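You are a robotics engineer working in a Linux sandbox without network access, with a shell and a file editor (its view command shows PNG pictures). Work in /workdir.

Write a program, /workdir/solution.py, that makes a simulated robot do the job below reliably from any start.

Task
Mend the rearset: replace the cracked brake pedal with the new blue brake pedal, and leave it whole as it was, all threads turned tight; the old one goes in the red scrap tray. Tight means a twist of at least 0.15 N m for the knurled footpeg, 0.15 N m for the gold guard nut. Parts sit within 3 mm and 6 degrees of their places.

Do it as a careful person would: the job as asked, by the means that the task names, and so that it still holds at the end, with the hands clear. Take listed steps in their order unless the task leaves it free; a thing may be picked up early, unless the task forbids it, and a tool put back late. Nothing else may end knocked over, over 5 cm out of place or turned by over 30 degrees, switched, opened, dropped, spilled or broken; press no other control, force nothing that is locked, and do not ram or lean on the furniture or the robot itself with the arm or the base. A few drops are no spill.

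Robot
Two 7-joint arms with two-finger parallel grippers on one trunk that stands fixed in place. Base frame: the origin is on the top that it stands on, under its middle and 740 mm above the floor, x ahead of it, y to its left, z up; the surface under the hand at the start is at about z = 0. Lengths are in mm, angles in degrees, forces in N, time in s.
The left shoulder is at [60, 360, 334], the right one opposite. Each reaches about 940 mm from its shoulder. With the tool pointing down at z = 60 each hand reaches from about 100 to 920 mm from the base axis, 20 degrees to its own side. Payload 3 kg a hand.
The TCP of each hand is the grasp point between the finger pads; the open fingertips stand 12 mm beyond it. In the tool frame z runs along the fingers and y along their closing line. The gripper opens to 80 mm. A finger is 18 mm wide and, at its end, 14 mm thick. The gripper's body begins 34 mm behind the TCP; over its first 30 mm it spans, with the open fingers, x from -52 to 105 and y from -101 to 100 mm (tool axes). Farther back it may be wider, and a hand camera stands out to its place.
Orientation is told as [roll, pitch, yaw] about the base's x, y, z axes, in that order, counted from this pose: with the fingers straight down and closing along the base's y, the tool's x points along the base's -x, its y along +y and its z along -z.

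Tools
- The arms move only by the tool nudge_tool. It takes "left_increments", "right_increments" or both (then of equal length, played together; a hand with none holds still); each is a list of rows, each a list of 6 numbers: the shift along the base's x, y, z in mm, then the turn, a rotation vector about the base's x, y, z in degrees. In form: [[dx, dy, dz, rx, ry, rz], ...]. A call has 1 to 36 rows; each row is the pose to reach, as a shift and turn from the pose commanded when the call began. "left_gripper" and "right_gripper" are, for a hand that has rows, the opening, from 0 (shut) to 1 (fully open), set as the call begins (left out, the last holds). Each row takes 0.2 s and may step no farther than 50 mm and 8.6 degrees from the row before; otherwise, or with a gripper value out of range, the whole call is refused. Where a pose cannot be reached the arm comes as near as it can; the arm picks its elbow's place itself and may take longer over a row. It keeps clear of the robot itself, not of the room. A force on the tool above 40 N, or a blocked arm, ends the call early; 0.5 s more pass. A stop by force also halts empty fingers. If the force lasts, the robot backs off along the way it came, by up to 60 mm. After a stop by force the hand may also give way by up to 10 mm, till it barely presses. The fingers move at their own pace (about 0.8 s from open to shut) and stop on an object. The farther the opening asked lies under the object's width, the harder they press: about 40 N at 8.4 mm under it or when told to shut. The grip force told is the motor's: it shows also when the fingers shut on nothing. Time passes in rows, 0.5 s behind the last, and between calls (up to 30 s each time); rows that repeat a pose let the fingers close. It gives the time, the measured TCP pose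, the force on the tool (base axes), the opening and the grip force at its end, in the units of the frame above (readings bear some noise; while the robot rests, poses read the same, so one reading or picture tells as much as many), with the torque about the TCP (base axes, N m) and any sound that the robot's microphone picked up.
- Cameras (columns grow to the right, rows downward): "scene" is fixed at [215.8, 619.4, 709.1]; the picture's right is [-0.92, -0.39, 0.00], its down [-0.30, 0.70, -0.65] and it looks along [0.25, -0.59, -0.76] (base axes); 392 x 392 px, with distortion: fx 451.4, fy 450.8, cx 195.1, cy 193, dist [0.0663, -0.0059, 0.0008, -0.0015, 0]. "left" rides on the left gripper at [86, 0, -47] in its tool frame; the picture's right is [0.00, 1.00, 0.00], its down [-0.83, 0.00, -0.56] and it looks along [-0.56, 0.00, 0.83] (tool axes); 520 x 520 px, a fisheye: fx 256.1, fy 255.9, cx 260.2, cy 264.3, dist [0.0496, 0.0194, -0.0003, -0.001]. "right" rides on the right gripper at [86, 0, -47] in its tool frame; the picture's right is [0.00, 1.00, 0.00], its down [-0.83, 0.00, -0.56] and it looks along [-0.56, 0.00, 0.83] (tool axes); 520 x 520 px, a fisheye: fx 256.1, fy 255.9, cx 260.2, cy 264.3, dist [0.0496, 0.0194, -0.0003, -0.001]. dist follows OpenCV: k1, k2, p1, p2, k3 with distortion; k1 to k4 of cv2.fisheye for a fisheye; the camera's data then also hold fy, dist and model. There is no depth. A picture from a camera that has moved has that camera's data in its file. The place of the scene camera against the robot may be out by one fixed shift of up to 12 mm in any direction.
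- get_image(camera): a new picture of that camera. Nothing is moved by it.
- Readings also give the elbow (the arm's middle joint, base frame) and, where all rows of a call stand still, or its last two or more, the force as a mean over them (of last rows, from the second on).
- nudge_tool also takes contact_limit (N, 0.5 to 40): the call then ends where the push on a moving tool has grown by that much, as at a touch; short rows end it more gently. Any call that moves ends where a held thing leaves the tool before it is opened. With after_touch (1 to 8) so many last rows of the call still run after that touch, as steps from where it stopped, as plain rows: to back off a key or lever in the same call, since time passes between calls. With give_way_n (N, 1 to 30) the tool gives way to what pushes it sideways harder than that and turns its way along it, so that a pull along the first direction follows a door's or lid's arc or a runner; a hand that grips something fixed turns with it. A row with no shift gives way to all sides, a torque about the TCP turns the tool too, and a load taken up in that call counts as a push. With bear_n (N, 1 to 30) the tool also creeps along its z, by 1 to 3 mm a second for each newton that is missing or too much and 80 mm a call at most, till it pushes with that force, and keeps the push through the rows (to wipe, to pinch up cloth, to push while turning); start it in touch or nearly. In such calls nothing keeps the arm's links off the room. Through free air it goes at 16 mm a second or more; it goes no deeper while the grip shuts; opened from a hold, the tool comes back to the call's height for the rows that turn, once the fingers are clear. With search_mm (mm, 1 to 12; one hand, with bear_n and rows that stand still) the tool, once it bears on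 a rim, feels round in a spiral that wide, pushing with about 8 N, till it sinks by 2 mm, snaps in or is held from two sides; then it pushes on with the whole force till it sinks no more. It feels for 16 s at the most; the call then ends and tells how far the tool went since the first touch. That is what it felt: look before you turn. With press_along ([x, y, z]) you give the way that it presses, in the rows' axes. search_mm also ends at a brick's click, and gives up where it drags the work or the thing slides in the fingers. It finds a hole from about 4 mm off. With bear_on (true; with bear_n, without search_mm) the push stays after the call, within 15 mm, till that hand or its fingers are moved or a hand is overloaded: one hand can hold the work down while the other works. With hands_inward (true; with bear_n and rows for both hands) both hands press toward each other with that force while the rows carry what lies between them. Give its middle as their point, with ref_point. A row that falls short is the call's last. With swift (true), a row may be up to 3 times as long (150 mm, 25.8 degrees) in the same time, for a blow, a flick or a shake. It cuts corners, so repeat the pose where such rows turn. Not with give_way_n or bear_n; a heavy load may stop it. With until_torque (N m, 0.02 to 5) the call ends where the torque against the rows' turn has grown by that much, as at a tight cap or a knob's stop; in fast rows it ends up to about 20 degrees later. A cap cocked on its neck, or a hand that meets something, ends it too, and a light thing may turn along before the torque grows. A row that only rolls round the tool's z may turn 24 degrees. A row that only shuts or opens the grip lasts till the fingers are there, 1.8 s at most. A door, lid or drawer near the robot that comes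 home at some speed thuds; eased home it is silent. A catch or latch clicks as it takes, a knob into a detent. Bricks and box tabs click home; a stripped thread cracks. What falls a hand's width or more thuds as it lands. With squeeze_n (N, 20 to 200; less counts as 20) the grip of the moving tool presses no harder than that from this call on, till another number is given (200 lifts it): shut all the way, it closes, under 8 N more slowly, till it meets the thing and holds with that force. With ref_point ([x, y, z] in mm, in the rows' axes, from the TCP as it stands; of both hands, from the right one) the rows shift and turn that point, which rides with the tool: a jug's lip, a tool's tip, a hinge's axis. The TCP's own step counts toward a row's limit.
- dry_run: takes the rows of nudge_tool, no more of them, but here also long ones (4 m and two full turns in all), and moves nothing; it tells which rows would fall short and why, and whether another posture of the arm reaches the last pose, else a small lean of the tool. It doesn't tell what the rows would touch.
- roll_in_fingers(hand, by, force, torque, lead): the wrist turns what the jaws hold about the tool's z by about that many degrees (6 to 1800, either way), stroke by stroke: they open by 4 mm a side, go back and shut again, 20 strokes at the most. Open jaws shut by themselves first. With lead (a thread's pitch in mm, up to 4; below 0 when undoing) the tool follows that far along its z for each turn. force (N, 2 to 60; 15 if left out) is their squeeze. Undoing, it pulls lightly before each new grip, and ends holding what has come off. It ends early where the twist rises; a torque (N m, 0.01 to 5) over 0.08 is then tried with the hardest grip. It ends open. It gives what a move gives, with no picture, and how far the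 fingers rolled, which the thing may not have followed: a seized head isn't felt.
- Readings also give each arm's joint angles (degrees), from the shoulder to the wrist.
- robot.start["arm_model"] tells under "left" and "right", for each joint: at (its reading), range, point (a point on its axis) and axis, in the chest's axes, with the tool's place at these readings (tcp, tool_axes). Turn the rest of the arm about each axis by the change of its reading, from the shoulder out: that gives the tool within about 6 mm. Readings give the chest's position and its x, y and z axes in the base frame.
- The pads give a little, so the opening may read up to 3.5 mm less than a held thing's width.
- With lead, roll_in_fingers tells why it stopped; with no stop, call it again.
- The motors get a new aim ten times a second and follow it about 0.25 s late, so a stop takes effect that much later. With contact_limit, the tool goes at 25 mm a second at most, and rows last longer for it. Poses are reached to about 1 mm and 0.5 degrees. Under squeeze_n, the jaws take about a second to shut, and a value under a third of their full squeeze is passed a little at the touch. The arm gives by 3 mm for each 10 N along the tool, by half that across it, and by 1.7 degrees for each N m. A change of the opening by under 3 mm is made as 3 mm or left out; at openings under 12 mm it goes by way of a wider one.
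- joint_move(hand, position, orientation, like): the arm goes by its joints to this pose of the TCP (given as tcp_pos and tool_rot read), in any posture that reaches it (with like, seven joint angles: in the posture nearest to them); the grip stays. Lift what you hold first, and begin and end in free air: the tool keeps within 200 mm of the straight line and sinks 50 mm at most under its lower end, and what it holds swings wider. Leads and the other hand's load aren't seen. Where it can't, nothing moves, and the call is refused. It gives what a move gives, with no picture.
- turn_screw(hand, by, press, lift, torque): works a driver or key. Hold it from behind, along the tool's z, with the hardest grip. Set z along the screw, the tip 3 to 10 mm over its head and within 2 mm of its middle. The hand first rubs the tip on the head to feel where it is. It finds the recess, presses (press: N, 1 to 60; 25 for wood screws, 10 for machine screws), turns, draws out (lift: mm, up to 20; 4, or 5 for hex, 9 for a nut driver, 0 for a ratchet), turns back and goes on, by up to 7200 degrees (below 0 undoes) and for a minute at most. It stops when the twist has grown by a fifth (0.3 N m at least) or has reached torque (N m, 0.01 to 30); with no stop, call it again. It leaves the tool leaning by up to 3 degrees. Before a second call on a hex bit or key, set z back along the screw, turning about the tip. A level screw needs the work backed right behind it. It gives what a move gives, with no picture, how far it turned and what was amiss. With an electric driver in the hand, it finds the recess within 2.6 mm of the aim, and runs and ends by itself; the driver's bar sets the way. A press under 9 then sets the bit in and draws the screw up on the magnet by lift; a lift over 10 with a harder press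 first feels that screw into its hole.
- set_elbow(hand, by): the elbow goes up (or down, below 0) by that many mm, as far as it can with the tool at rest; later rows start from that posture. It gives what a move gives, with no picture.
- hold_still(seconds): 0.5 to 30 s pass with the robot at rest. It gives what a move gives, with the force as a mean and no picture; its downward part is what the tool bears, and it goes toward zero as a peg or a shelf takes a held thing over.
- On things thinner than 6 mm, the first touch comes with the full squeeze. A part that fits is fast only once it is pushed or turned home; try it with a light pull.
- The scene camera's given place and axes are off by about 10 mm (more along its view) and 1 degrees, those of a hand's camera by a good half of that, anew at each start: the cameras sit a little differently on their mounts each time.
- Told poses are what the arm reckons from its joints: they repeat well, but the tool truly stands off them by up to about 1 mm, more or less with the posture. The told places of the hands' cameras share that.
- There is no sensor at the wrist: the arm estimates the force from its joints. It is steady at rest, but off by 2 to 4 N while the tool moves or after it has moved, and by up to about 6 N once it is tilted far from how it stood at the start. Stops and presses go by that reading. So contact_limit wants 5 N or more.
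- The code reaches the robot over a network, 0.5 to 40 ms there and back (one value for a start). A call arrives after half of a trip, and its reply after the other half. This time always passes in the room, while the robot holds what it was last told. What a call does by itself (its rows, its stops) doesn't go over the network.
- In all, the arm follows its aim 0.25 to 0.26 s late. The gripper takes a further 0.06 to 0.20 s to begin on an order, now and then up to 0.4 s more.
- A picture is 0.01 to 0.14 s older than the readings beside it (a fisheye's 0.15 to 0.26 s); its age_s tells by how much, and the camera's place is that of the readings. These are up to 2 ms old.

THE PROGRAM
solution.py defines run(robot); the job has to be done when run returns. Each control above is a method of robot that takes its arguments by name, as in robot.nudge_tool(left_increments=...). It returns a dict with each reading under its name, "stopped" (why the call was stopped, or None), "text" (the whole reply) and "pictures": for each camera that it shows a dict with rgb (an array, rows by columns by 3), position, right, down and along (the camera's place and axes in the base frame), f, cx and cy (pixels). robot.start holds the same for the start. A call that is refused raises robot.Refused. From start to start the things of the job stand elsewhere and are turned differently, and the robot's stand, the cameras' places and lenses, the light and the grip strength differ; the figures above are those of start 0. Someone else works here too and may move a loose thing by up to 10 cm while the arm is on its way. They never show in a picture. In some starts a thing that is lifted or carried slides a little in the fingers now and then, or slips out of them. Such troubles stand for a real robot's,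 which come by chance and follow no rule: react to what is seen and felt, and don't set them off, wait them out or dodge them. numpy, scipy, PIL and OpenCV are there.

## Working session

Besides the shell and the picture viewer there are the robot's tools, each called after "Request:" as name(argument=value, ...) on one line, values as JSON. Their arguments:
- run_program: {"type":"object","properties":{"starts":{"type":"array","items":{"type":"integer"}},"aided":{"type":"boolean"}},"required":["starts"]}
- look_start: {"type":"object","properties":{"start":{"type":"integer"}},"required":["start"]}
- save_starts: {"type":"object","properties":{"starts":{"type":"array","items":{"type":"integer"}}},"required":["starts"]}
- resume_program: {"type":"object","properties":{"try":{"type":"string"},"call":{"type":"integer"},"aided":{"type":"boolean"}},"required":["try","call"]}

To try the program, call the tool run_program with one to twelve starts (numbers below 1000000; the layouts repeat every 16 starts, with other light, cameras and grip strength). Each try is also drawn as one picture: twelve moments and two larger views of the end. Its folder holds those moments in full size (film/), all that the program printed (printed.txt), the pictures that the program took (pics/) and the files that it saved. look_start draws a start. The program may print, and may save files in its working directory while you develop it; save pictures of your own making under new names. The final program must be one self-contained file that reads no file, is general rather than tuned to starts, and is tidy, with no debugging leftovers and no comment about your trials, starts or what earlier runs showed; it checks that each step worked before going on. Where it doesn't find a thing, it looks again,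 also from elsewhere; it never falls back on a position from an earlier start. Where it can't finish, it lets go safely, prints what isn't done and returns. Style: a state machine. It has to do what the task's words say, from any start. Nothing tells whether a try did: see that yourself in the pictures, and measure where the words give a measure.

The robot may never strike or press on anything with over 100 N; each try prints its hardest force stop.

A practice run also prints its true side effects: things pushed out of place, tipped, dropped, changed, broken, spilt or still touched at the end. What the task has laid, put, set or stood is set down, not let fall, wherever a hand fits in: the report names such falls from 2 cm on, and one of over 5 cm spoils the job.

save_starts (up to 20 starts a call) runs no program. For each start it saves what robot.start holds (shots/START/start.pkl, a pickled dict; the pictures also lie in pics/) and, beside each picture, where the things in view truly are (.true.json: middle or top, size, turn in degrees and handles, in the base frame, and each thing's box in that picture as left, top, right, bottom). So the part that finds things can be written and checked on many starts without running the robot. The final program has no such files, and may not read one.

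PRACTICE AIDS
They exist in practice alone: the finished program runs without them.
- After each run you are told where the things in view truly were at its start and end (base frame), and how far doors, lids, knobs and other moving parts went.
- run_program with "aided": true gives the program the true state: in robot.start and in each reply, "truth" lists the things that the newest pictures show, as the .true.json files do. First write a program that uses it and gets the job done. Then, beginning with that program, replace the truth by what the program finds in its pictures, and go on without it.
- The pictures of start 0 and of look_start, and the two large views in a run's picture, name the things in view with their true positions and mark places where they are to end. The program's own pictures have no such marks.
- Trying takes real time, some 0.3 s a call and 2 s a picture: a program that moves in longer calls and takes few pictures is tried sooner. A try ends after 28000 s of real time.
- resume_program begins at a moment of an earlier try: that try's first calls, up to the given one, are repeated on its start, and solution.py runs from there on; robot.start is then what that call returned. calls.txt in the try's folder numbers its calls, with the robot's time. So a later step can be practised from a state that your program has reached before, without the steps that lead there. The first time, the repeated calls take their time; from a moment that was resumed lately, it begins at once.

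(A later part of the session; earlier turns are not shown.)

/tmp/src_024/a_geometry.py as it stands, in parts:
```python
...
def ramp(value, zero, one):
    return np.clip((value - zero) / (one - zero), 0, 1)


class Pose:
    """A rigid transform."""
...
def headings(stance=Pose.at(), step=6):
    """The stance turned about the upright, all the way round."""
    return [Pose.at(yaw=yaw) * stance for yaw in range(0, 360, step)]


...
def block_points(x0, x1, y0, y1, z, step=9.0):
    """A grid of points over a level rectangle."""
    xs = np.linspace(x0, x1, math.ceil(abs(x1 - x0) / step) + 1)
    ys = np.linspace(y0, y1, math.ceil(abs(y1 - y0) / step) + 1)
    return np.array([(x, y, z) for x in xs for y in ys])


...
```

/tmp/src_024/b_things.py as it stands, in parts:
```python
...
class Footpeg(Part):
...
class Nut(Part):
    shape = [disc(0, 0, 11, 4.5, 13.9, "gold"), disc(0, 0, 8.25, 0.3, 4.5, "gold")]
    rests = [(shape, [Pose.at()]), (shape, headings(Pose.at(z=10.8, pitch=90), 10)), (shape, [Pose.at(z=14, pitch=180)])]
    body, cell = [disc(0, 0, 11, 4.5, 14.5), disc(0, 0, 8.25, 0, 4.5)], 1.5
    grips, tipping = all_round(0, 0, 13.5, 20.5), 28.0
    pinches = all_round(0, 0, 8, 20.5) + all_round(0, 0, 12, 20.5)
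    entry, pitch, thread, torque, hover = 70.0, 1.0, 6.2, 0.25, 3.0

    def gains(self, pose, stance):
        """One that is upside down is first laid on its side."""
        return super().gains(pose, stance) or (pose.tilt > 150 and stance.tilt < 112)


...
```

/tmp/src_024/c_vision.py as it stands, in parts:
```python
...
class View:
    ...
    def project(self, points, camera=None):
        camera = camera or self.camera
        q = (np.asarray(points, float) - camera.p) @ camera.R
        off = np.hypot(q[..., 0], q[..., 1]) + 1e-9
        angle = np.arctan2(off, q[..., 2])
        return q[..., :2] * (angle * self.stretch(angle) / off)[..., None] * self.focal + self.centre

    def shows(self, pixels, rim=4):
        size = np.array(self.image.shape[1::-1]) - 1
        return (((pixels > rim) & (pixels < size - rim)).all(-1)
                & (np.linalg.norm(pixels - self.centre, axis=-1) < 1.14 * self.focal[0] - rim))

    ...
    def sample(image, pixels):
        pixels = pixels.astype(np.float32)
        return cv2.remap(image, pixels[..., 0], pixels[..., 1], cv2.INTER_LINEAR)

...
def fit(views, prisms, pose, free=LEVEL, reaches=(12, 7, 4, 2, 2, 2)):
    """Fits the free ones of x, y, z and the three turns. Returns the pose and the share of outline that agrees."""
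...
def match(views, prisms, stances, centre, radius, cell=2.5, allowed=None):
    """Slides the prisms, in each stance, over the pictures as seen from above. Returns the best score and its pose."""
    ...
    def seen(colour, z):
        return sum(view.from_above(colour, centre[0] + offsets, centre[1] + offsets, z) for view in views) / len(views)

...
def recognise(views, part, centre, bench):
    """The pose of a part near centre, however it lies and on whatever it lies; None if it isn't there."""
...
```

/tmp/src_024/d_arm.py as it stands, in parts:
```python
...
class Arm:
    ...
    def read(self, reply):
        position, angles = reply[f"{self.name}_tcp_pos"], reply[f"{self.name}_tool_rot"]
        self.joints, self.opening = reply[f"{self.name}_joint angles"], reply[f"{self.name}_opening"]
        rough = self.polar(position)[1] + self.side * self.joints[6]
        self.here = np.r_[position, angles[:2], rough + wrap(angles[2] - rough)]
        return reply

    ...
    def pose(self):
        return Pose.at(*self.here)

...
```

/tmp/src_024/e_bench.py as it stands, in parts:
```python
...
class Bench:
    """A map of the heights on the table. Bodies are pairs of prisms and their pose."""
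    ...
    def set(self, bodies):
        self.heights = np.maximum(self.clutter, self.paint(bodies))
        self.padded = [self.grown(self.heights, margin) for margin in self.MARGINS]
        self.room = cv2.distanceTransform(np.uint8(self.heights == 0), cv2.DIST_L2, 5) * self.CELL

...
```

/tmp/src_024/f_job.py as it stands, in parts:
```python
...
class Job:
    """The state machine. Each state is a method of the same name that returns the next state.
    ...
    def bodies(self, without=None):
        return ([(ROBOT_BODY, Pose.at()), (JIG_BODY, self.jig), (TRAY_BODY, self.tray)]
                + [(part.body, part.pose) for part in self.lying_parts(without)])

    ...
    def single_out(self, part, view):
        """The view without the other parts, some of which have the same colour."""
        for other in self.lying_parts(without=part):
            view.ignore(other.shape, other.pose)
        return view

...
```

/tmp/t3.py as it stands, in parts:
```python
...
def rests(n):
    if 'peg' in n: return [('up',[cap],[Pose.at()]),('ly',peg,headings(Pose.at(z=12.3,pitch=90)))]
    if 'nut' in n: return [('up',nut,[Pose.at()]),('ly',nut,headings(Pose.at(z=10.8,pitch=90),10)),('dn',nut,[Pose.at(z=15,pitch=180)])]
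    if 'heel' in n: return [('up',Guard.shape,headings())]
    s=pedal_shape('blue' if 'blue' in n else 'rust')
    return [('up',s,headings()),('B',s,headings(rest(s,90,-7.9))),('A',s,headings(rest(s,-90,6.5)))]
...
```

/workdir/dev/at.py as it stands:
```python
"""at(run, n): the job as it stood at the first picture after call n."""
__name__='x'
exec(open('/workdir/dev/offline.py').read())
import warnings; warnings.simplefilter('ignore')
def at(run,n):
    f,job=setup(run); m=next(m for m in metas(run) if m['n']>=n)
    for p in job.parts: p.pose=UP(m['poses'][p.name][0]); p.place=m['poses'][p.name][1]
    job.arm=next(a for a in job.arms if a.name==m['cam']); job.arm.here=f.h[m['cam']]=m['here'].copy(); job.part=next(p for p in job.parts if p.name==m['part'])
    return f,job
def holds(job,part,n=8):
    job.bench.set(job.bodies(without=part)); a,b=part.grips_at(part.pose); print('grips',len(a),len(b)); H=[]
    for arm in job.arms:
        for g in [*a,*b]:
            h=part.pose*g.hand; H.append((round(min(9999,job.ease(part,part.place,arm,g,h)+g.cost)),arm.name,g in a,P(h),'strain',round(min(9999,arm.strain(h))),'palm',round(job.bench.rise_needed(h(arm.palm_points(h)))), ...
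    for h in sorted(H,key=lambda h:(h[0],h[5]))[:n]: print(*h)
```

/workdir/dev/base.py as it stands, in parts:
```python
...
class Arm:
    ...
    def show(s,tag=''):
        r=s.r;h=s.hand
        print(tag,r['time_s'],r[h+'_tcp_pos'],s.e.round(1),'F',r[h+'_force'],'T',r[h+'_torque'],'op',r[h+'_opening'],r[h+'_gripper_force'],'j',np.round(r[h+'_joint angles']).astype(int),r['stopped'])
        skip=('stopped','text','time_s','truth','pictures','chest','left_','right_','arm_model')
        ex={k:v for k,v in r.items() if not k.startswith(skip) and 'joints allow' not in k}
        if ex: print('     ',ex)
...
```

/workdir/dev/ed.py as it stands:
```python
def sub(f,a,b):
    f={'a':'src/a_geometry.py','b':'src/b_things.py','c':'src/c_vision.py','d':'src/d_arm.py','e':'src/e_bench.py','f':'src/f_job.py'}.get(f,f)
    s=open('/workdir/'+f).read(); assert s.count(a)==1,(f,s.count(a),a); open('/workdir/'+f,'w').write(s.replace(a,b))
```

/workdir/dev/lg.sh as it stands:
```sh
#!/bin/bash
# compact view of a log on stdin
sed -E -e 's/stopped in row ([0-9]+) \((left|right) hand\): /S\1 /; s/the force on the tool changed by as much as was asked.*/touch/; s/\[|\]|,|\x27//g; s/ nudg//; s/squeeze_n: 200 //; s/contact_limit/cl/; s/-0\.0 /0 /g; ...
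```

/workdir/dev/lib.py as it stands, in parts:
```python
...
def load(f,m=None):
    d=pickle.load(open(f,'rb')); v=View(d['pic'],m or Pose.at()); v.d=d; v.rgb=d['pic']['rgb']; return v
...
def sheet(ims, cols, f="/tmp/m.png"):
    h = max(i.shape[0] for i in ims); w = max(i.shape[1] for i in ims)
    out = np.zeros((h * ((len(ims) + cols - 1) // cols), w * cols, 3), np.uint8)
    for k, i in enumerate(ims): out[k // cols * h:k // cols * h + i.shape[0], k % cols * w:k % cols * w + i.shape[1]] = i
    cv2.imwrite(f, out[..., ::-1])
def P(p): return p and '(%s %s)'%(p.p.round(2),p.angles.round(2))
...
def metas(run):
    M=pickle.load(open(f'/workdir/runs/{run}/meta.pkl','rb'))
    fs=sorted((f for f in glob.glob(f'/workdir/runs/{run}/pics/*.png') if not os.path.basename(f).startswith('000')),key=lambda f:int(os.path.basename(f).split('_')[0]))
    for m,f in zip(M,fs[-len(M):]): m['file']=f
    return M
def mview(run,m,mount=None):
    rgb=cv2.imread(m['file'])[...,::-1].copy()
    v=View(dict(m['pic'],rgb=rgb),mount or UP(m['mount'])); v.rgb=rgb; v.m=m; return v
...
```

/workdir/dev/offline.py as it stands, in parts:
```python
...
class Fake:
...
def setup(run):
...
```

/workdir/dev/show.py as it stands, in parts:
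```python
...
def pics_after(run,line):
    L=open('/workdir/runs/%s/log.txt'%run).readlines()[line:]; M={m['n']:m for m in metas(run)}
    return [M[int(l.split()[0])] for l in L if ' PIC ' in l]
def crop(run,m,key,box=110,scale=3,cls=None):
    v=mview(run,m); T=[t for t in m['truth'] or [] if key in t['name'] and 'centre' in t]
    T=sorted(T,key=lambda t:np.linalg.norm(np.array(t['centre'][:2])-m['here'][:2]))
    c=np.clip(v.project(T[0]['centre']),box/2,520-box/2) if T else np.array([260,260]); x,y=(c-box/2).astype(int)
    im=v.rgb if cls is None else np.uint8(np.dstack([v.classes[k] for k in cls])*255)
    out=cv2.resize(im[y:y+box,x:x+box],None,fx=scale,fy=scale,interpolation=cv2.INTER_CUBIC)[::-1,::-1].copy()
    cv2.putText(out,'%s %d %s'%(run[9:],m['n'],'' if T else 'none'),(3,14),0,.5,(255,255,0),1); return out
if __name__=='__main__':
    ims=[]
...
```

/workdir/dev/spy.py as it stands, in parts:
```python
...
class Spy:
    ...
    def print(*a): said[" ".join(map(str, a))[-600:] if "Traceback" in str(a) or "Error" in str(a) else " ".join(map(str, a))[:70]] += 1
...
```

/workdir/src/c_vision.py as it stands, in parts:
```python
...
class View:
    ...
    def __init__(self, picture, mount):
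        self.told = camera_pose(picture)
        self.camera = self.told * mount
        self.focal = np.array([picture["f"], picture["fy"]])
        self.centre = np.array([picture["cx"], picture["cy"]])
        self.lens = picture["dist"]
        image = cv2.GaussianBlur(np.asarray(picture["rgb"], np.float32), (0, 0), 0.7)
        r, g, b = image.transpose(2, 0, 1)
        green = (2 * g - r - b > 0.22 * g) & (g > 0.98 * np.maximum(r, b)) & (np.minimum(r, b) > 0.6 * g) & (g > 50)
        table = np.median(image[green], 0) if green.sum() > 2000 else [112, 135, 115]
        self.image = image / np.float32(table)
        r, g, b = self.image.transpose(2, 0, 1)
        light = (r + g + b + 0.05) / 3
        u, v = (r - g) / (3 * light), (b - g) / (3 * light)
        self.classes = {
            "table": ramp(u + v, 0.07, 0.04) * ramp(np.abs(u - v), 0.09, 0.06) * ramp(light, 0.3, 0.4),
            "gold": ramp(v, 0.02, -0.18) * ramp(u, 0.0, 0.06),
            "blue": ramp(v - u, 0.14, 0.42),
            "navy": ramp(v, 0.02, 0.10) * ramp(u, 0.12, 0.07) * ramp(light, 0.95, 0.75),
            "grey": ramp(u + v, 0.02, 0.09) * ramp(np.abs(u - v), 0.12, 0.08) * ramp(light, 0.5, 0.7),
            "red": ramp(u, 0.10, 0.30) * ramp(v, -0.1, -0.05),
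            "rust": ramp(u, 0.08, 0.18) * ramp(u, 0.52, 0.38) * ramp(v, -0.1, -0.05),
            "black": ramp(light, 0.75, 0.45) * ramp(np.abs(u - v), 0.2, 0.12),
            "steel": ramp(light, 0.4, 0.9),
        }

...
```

View /tmp/m.png

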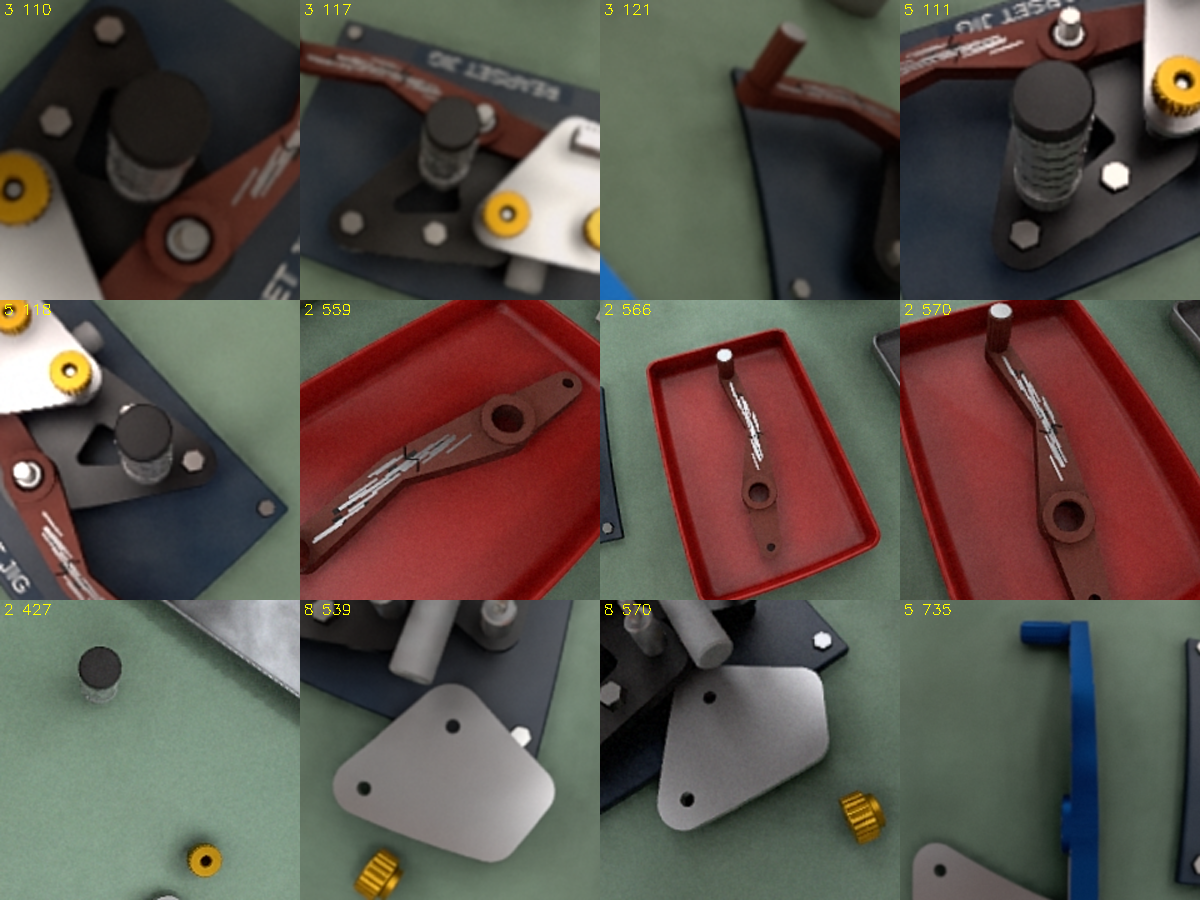

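```bash
cd /workdir; for r in 2 8 3; do grep -B12 -A1 "TROUBLE the jaws shut.*heel" runs/025_start$r/log.txt | grep "gripper': 0.0\| T \| = " | dev/lg.sh 140 | sed 's/goal.*//; s/ j .*//; s/1x0.*->//'; done; echo; sed -n 1021,1300p runs/025_start5/log.txt | grep -A12 -m2 "^SHOVE" | tail -12 | grep "cl\|limit\| T " | dev/lg.sh 150
```

```text
 = right heel guard astray pose 407.65 -205.05 19.8 -166 0 -17.3 grip 1 4.58 0.32 -180 -55.73 -101.5 
 = right heel guard astray pose 407.65 -205.05 19.8 -166 0 -17.3 grip 1 4.58 0.32 -180 -55.73 -101.5 
 T heel 414 -230 5 -18 tilt 166 -14 23 inhand -248.8 -31.3 -249.1 26.6
 434 771 R  407.5 -209.4 19 -3.5 42 81.6 F -2.3 -2.5 0.5 op 0
 T heel 412 -269 5 -32 tilt 166 -14 23 inhand -34. -10.1 -50.1 -113.6
 = right heel guard astray pose 337.82 -265.87 19.8 -166 0 -152.6 grip 1 4.58 0.32 -180 -55.73 -101.5 
 = right heel guard astray pose 337.82 -265.87 19.8 -166 0 -152.6 grip 1 4.58 0.32 -180 -55.73 -101.5 
 T heel 317 -253 5 -153 tilt 166 -14 23 inhand -301.7 235.4 -426. -118.1
 497 892 R  334.8 -262.7 18.9 -3.6 41.4 -54 F -1.9 -2 -0.7 op 0
 T heel 296 -230 5 -147 tilt 166 -14 23 inhand -27.8 -9.4 -43.7 -93
 = right heel guard astray pose 317.85 -241.24 19.8 -166 0 -147.08 grip 1 4.58 0.32 -180 -55.73 -101.5 
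 = right heel guard astray pose 317.85 -241.24 19.8 -166 0 -147.08 grip 1 4.58 0.32 -180 -55.73 -101.5 
 T heel 296 -230 5 -147 tilt 166 -14 23 inhand -335.4 243.1 -422.8 -111.9
 519 942 R  315.4 -238.4 18.7 -3.5 41.6 -48.3 F -2.7 -4.3 -0.1 op 53.8
 T heel 289 -223 5 -148 tilt 166 -14 24 inhand -12.6 -7.6 -30.1 -99.7
 = left guard nut 1 astray pose 400.61 -9.46 0 0 0 -105 grip 0.34 0 18.9 0.2 -0.1 0 
 = left heel guard astray pose 333.88 -3 13.1 -0.08 4.38 -84.85 grip -0.53 -0.01 25.98 0 -3.83 -28 aside 
 = left heel guard astray pose 333.88 -3 13.1 -0.08 4.38 -84.85 grip -0.53 -0.01 25.98 0 -3.83 -28 aside 
 T heel 373 -3 8 -23 tilt 174 -6 21 inhand -105.1 8. -148.4 134.9
 544 956 L  334.1 -4.8 38.9 -2.4 0.3 -112.7 F 1 0.4 -0.7 op 0
 T heel 373 -3 8 -23 tilt 174 -6 21 inhand -16.5 36.5 -29.5 89.7
 = right heel guard astray pose 369.85 23.07 19.45 -173.99 -0.19 -22.52 grip 1.02 4.27 -4.96 -180 -35.85 -101.5 aside 
 = right heel guard astray pose 369.85 23.07 19.45 -173.99 -0.19 -22.52 grip 1.02 4.27 -4.96 -180 -35.85 -101.5 aside 
 T heel 373 -3 8 -23 tilt 174 -6 21 inhand -403.9 471.8 -419.7 12.3
 561 990 R  368.5 18.3 24.2 -1.3 29.8 78.4 F -1.5 0.1 1.5 op 0
 T heel 368 -42 8 -30 tilt 174 -6 21 inhand -43.3 -10.6 -43.7 -108.4
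 T heel 175 -107 10 -93 tilt 159 -13 33 inhand 91.4 64.8 -146.1 67.6
 = left heel guard astray pose 162.29 -72.34 8.4 7.78 16.12 -154.71 grip 0 0 19 0 0 0 
 = left heel guard astray pose 162.29 -72.34 8.4 7.78 16.12 -154.71 grip 0 0 19 0 0 0 
 T heel 175 -107 10 -93 tilt 159 -13 33 inhand 91.4 64.8 -146.1 67.6
 848 1441 L  156.5 -73.8 28.5 7.8 16 -154.4 F 1.9 -3.2 7.1 op 0
 T heel 170 -97 10 -92 tilt 158 -14 34 inhand 3. 24. -21.8 62.4
 = right heel guard astray pose 149.03 -119.5 25.27 -159.44 -0.04 -22.94 grip 1 2.54 -4.55 -180 -50.17 -101.5 aside 
 = right heel guard astray pose 149.03 -119.5 25.27 -159.44 -0.04 -22.94 grip 1 2.54 -4.55 -180 -50.17 -101.5 aside 
 T heel 152 -138 6 -20 tilt 166 -14 26 inhand -506.1 233.4 -423.3 15.2
 909 1545 R  148.1 -123.1 28.3 -4.6 29.8 75.5 F -2 1.2 1 op 0
 T heel 150 -181 5 -20 tilt 166 -14 23 inhand -36.7 -12.4 -49. -95.5

 699 1230 L 9x-0.2 -0.3 -32.2 -0.1 0 0 {cl: 9} -> 345.7 -94.2 38 0.1 0.1 -40.1 F -0.2 2.1 0.3 op 0 j 29 33 26 127 -32 26 40 
 700 1232 L 8x0.1 0.9 -8.2 -0.1 0 0.1 {cl: 6} -> 345.7 -93.3 29.7 0 0.1 -40 F -2.3 0.7 0.5 op 0 j 30 34 25 126 -33 26 41 
 701 1235 L 10x-29 -24.4 0 0 0 0 {cl: 10} -> 317.2 -117 29.3 0.1 0.1 -40 F -0.2 2.6 -0.9 op 0 j 34 35 25 125 -33 26 45 
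 T blue 261 -166 15 -170 tilt 90 -15 44 inhand -11.5 -73.7 -59.7 -130
```

```bash
cd /workdir; cat > /tmp/t1.py <<'E'
exec(open('/workdir/dev/at.py').read()); exec(open('/workdir/dev/show.py').read().split("\n",2)[2])
ims=[]
for r,line in (('025_start3',107),('025_start5',108),('025_start8',107),('025_start12',107)):
    M=pics_after(r,line); f,job=at(r,M[0]['n']); job.footpeg.place='lost'; job.bench.set(job.bodies())
    T=[t for t in M[0]['truth']+M[1]['truth'] if 'footpeg' in t['name']][0]; print(r,T['centre'],T['tilt'],[m['here'].round().tolist() for m in M[:2]])
    ims+=[crop(r,m,'footpeg',200,1.5,c) for m in M[:2] for c in (None,('black','grey','navy'))]
    views=[job.single_out(job.footpeg,mview(r,m)) for m in M[:2]]
    for shape in (Footpeg.shape,Footpeg.rests[1][0]):
        L=[match(views,shape,[Pose.at(z=z)],job.footpeg.pose.p,60,2) for z in range(0,67,6)]; s,p=max(L,key=first); q,a=fit(views,shape,p,range(6)); print('  ',round(s,2),p.p.round(),P(q),round(a,2))
sheet(ims,4)
E
python3 /tmp/t1.py
```

```text
025_start3 [267.0, -69.0, 70.0] 0 [[313.0, -105.0, 183.0, -0.0, -0.0, -52.0], [266.0, -91.0, 183.0, 0.0, -0.0, -162.0]]
   0.44 [260. -71.  18.] ([261.36 -76.58  22.06] [-5.25 -1.07 -4.23]) 0.4
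   0.2 [234. -39.  66.] ([245.25 -39.92  84.16] [ -0.8   -4.18 -12.25]) 0.11
025_start5 [277.0, -12.0, 70.0] 0 [[255.0, -6.0, 183.0, -0.0, 0.0, 157.0], [303.0, 4.0, 182.0, 0.0, 0.0, 47.0]]
   0.39 [275. -37.  36.] ([327.26 -50.35  67.22] [  0.7  -49.23 -13.57]) 0.34
   0.2 [249.   3.  36.] ([247.58   8.95  36.69] [ 9.96 -2.88 29.72]) 0.19
025_start8 [284.0, -104.0, 70.0] 0 [[332.0, -144.0, 183.0, -0.0, -0.0, -52.0], [285.0, -129.0, 183.0, -0.0, 0.0, -162.0]]
   0.43 [ 282. -106.   24.] ([ 283.71 -107.78   26.74] [-2.35 -1.72 -5.2 ]) 0.46
   0.19 [284. -84.  42.] ([283.11 -84.64  34.5 ] [-3.33 -1.16 13.7 ]) 0.09
025_start12 [306.0, -84.0, 48.0] 0 [[350.0, -136.0, 158.0, -0.0, 0.0, -50.0], [303.0, -123.0, 158.0, 0.0, -0.0, -160.0]]
   0.41 [307. -87.   0.] ([297.71 -75.79  10.3 ] [ 6.66  4.62 12.13]) 0.46
   0.18 [303. -81.  24.] ([304.57 -81.31  21.92] [  3.64  -0.34 -18.29]) 0.19
```

View /tmp/m.png

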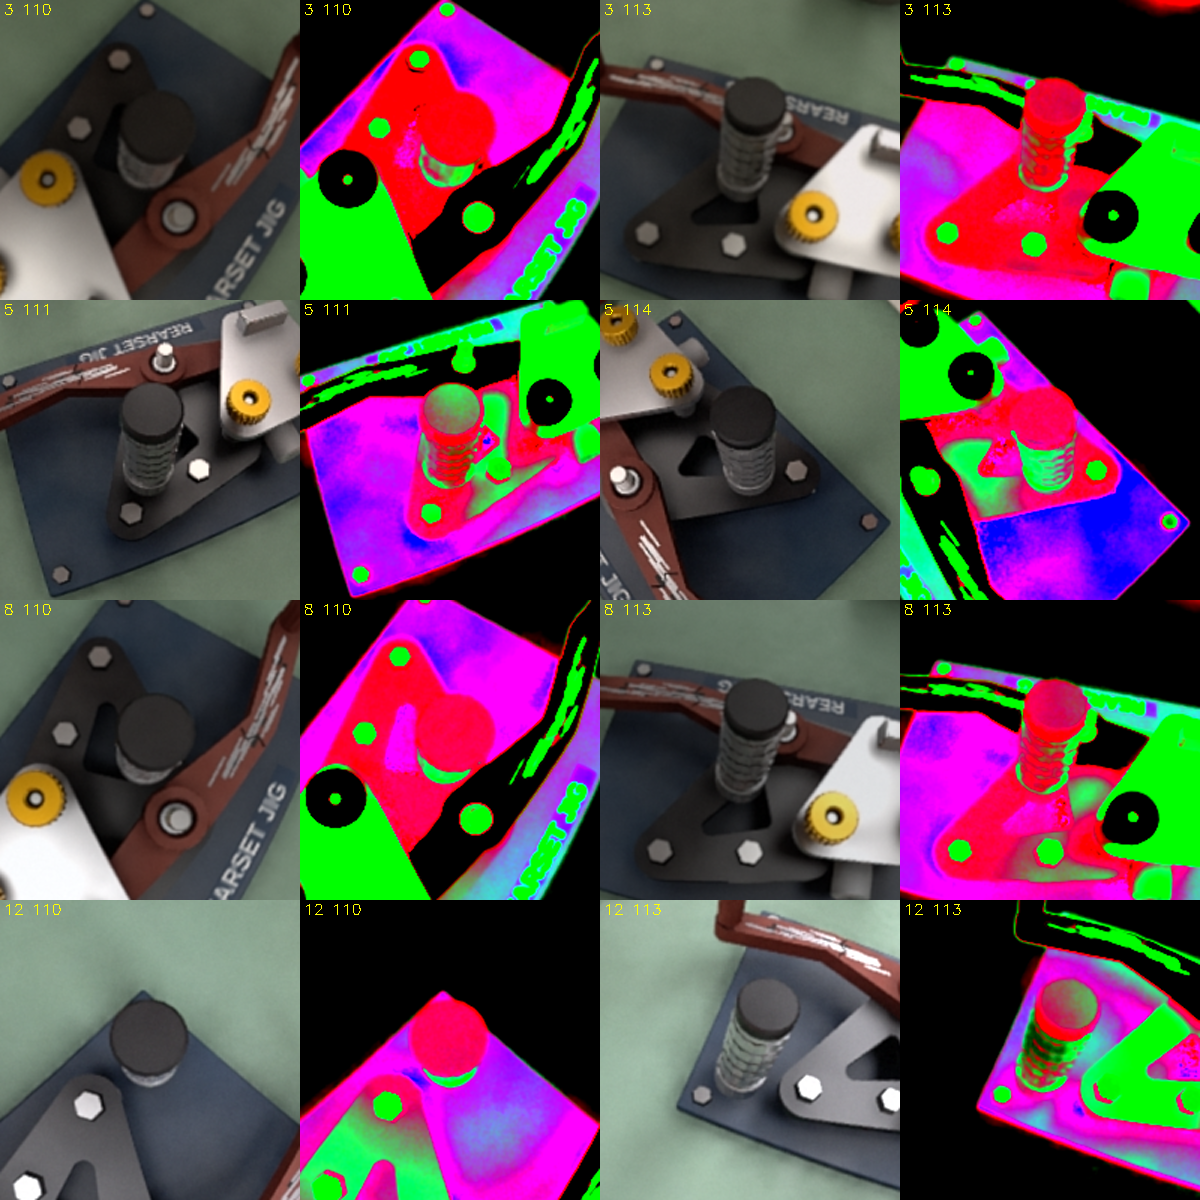

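```bash
cd /workdir; cat > dev/rec.py <<'E'
"""Benchmark of recognise() on recorded searches. rec.py [k n] [filter]"""
exec(open('/workdir/dev/at.py').read())
import collections
KEY={"footpeg": "footpeg", "heel guard": "heel", "cracked pedal": "cracked", "blue pedal": "blue"}
def episodes():
    E=[]
    for d in sorted(glob.glob('/workdir/runs/0*/meta.pkl')):
        r=d.split('/')[-2]
        if int(r[:3]) not in (16,20,21,23,25) and int(r[:3])<26: continue
        M=metas(r); seen=[]; i=0
        if M[0]['state']!='survey' or not M[0]['truth']: continue
        while i+1<len(M):
            a,b=M[i:i+2]; pa,pb=(Pose.at(*m['here'])([-30,0,0]) for m in (a,b))
            if a['state']==b['state']=='search' and a['cam']==b['cam'] and np.linalg.norm((pa-pb)[:2])<60 and abs(a['here'][5]-b['here'][5])>90:
                i+=2; c=(pa+pb)/2; T=[t for t in (a['truth'] or [])+(b['truth'] or []) if KEY.get(a['part'],'nut') in t['name'] and 'centre' in t]
                if 'nut' in a['part']:
                    o=a['poses']['guard nut %d'%(3-int(a['part'][-1]))][0]; T=[t for t in T if np.linalg.norm(np.subtract(t['centre'],o[:3]))>12]
                t=min(T,key=lambda t:np.linalg.norm(t['centre'][:2]-c[:2]),default=None)
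                if t and np.linalg.norm(t['centre'][:2]-c[:2])>90: t=None
                key=(a['part'],np.r_[c[:2]/3,0,0] if t is None else np.r_[t['centre'],t['tilt']])
                if not any(k[0]==key[0] and np.linalg.norm(k[1]-key[1])<8 for k in seen): seen.append(key); E.append((r,a,b,c,t))
            else: i+=1
    return E
if not os.path.exists('/tmp/episodes.pkl'):
    E=episodes(); B={}
    for r in {e[0] for e in E}: j=setup(r)[1]; B[r]=(j.bench.clutter,[(p.p,p.R) for p in (j.jig,j.tray)])
    pickle.dump((E,B),open('/tmp/episodes.pkl','wb'))
E,B=pickle.load(open('/tmp/episodes.pkl','rb')); job=Job(Fake()); job.bench=Bench([],[])
def one(k):
    r,a,b,c,t=E[k]; job.bench.clutter=B[r][0]; job.jig,job.tray=(Pose(*x) for x in B[r][1])
    for p in job.parts: p.pose=UP(a['poses'][p.name][0]); p.place=a['poses'][p.name][1]
    part=next(p for p in job.parts if p.name==a['part']); part.place='lost'; job.bench.set(job.bodies())
    views=[job.single_out(part,mview(r,m)) for m in (a,b)]
    if t and np.linalg.norm(t['centre'][:2]-c[:2])>15: c=np.array(t['centre'])+[8,-8,0]
    pose=recognise(views,part,np.r_[c[:2],0],job.bench)
    if not t: return k,('FALSE' if pose else 'none'),P(pose)
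    if not pose: return k,'MISS',(t['centre'],t['tilt'])
    e=pose(part.middle)-t['centre']; et=pose.tilt-t['tilt']
    return k,('ok' if np.linalg.norm(e[:2])<4 and abs(e[2])<5 and abs(et)<12 else 'OFF'),(t['centre'],t['tilt'],e.round().tolist(),round(et))
if sys.argv[0].endswith('rec.py'):
    import multiprocessing,__main__; __name__='__main__'; one.__module__='__main__'; cv2.setNumThreads(1)
    R=multiprocessing.get_context('fork').Pool(2).map(one,[k for k,e in enumerate(E) if len(sys.argv)<2 or any(s in e[1]['part'] for s in sys.argv[1:])],1); C=collections.defaultdict(collections.Counter)
    for k,res,info in sorted(R,key=lambda x:E[x[0]][1]['part']):
        C[E[k][1]['part'][:9]][res]+=1
        if res.isupper(): print(k,E[k][1]['part'][:9],res,str(info).replace('.0','').replace(' ','') if res!='FALSE' else ' '.join(info.split()),end=' | ')
    print(); print({k:dict(v) for k,v in C.items()})
E
time python3 dev/rec.py
```

```text
Traceback (most recent call last):
  File "/workdir/dev/rec.py", line 26, in <module>
    for r in {e[0] for e in E}: j=setup(r)[1]; B[r]=(j.bench.clutter,[(p.p,p.R) for p in (j.jig,j.tray)])
                                  ~~~~~^^^
  File "<string>", line 33, in setup
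  File "<string>", line 30, in mview
KeyError: 'file'

real	0m1.890s
user	0m1.873s
sys	0m0.158s
```

```bash
cd /workdir; for r in runs/025_*; do ls $r/pics/*.png | wc -l; done | xargs; ls runs/025_start2/pics/*.png | sed 's/.*\///' | sort -n | sed -n '1,5p;$p' | xargs; python3 -c "
import pickle,glob
print([len(pickle.load(open(f,'rb'))) for f in sorted(glob.glob('runs/025*/meta.pkl'))])"
```

```text
73 33 220 152 98 92
000_left.png 000_right.png 000_scene.png 011_right.png 017_right.png 1393_left.png
[70, 30, 217, 149, 95, 89]
```

```bash
cd /workdir; sed -i "s/if M\[0\]\['state'\]!='survey' or not M\[0\]\['truth'\]: continue/if M[0]['state']!='survey' or not M[0]['truth'] or 'file' not in M[-1]: print('skip',r); continue/" dev/rec.py; time python3 dev/rec.py
```

```text
skip 016_start1
skip 016_start12
skip 016_start14
skip 016_start15
skip 016_start2
skip 016_start26
skip 016_start3
skip 016_start4
skip 016_start5
skip 016_start7
skip 016_start8
skip 016_start9
36 cracked p OFF ([341,180,20],90,[-1,-1,10],1) | 53 cracked p MISS ([301,192,27],0) | 111 cracked p MISS ([253,-130,54],14) | 38 footpeg MISS ([306,-84,48],0) | 55 footpeg MISS ([267,-69,70],0) | 84 footpeg MISS ([277,-12,70],0) | 95 footpeg MISS ([284,-104,70],0) | 33 guard nut OFF ([299,11,72],0,[0,-0,4],176) | 45 guard nut OFF ([474,80,10],58,[-0,1,-3],-58) | 103 guard nut OFF ([403,67,10],58,[1,-1,-3],-58) | 104 guard nut OFF ([302,43,10],58,[1,1,-3],-58) | 13 heel guar FALSE ([372.97 -92.98 5.13] [ 12.56 -2. -111.33]) | 71 heel guar OFF ([267,-6,64],0,[-1,-1,10],18) | 75 heel guar FALSE ([ 147.54 -115.79 19.8 ] [-166. 0. -20.1]) | 
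{'blue peda': {'ok': 14}, 'cracked p': {'ok': 4, 'OFF': 1, 'MISS': 2, 'none': 1}, 'footpeg': {'none': 21, 'ok': 14, 'MISS': 4}, 'guard nut': {'ok': 21, 'OFF': 4, 'none': 3}, 'heel guar': {'ok': 20, 'FALSE': 2, 'OFF': 1, 'none': 1}}
real	1m28.535s
user	2m40.782s
sys	0m0.758s
```

```bash
cd /workdir; cat > /tmp/t2.py <<'E'
import sys; sys.argv=['x']
exec(open('/workdir/dev/rec.py').read())
def uvl(v,P3):
    c=np.median(v.sample(v.image,v.project(P3)[None])[0],0); r,g,b=c; l=(r+g+b+.05)/3; return (r-g)/3/l,(b-g)/3/l,l
cap=[];plate=[];rust=[];tray=[]
for d in sorted(glob.glob('/workdir/runs/0[12]*/meta.pkl')):
    r=d.split('/')[-2]; M=metas(r)
    if int(r[:3])<17 or not M or 'file' not in M[-1] or M[0]['state']!='survey' or len(M)<14: continue
    c=cal(r)
    for m in M[3:7]+M[10:14]:
        v=mview(r,m,c[m['cam']][0]); J=c[m['cam']][1]
        cap.append(uvl(v,J(block_points(-5,5,-5,5,126,3)))); plate.append(uvl(v,J(block_points(70,100,10,50,6)))); rust.append(uvl(v,J(block_points(-40,-25,0,8,43,3))))
        if v.shows(v.project(J([-250,70,4])),30): tray.append(uvl(v,J(block_points(-270,-230,40,100,4))))
for n in 'cap plate rust tray'.split(): print(n,len(eval(n)),np.percentile(eval(n),[0,5,50,95,100],axis=0).T.round(3).tolist())
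E
python3 /tmp/t2.py
```

```text
cap 352 [[0.047, 0.054, 0.065, 0.09, 0.112], [-0.004, 0.027, 0.047, 0.056, 0.061], [0.111, 0.176, 0.423, 0.74, 0.872]]
plate 352 [[-0.034, -0.025, 0.003, 0.07, 0.105], [0.01, 0.038, 0.113, 0.151, 0.172], [0.226, 0.308, 0.438, 0.55, 0.808]]
rust 352 [[0.052, 0.059, 0.169, 0.347, 0.402], [-0.018, -0.006, 0.033, 0.051, 0.057], [0.202, 0.319, 0.547, 1.164, 1.619]]
tray 183 [[0.559, 0.605, 0.654, 0.695, 0.736], [-0.011, -0.007, 0.002, 0.011, 0.015], [0.504, 0.568, 0.647, 0.755, 0.813]]
```

```bash
cd /workdir; python3 - <<'E'
exec(open('dev/ed.py').read())
sub('c','"black": ramp(light, 0.75, 0.45) * ramp(np.abs(u - v), 0.2, 0.12),','"black": ramp(light, 0.75, 0.45) * ramp(u - v, 0.2, 0.12) * ramp(v - u, 0.07, 0.02),')
E
python3 dev/rec.py footpeg; cat > /tmp/t3.py <<'E'
import sys; A=sys.argv[1:]; sys.argv=['x']
exec(open('/workdir/dev/rec.py').read()); exec(open('/workdir/dev/show.py').read().split("\n",2)[2])
ims=[]
for k in map(int,A[2:]):
    r,a,b,c,t=E[k]; ims+=[crop(r,m,KEY.get(a['part'],'nut'),int(A[1]),280/int(A[1]),cl) for m in (a,b) for cl in (None,A[0].split(','))]
sheet(ims,4)
E
python3 /tmp/t3.py rust,grey,navy 300 53 111 36
```

```text
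84 footpeg MISS ([277,-12,70],0) | 
{'footpeg': {'none': 21, 'ok': 17, 'MISS': 1}}
```

View /tmp/m.png

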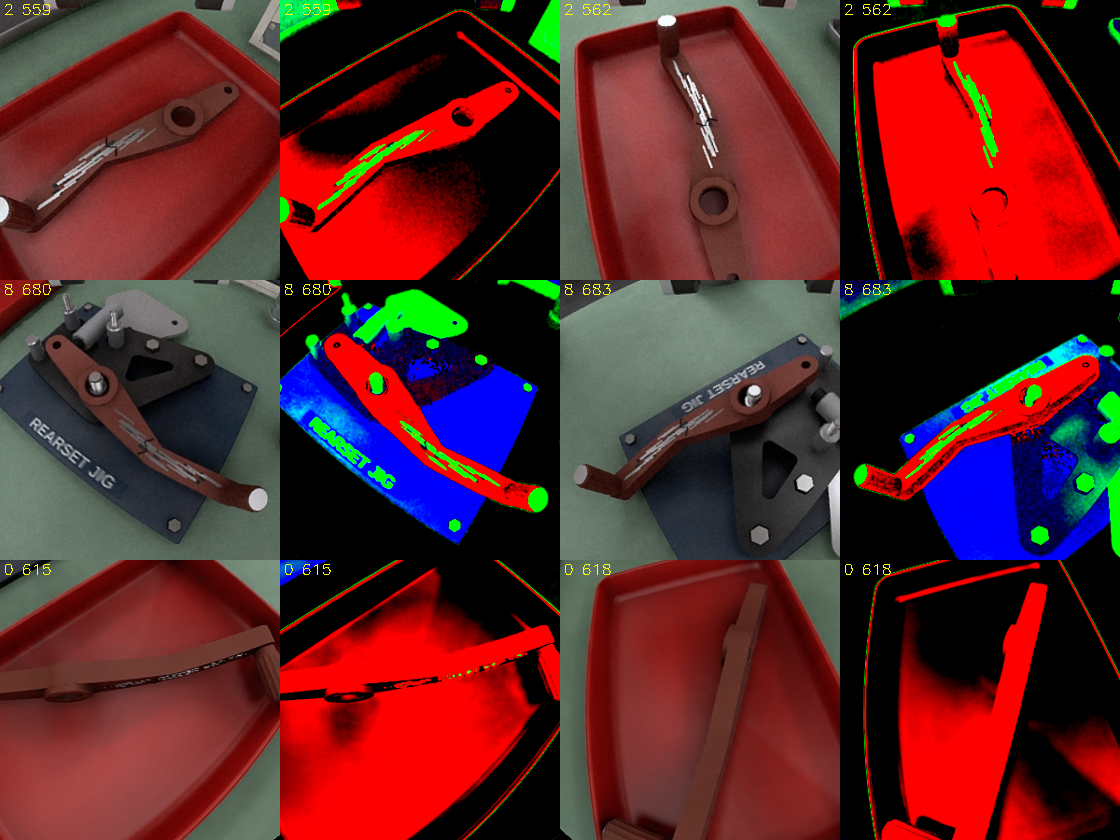

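```bash
cd /workdir; python3 - <<'E'
exec(open('dev/ed.py').read())
sub('c','ramp(u, 0.52, 0.38) * ramp(v, -0.1, -0.05)','ramp(u + 6 * v, 0.48, 0.38) * ramp(v, -0.1, -0.05)')
sub('b','''    rests = [(shape, [Pose.at()]), (shape, headings(Pose.at(z=10.8, pitch=90), 10)), (shape, [Pose.at(z=14, pitch=180)])]''',
'''    rests = [(shape, [Pose.at()]), (shape, headings(Pose.at(z=7, pitch=58), 10)),
             (shape, headings(Pose.at(z=10.8, pitch=90), 10)), (shape, [Pose.at(z=14, pitch=180)])]''')
E
python3 dev/rec.py crack nut; python3 /tmp/t3.py rust,grey,navy 300 53 111 36;python3 -c "
import cv2; i=cv2.imread('/tmp/m.png'); cv2.imwrite('/tmp/m.png',cv2.resize(i,None,fx=.7,fy=.7,interpolation=cv2.INTER_AREA))"
```

```text
54 cracked p FALSE ([338.05 192.29 3.72] [ -1.27 -0.25 -174.58]) | 33 guard nut OFF ([299,11,72],0,[0,-0,4],176) | 104 guard nut OFF ([302,43,10],58,[1,1,-3],-58) | 
{'cracked p': {'ok': 7, 'FALSE': 1}, 'guard nut': {'ok': 23, 'OFF': 2, 'none': 3}}
```

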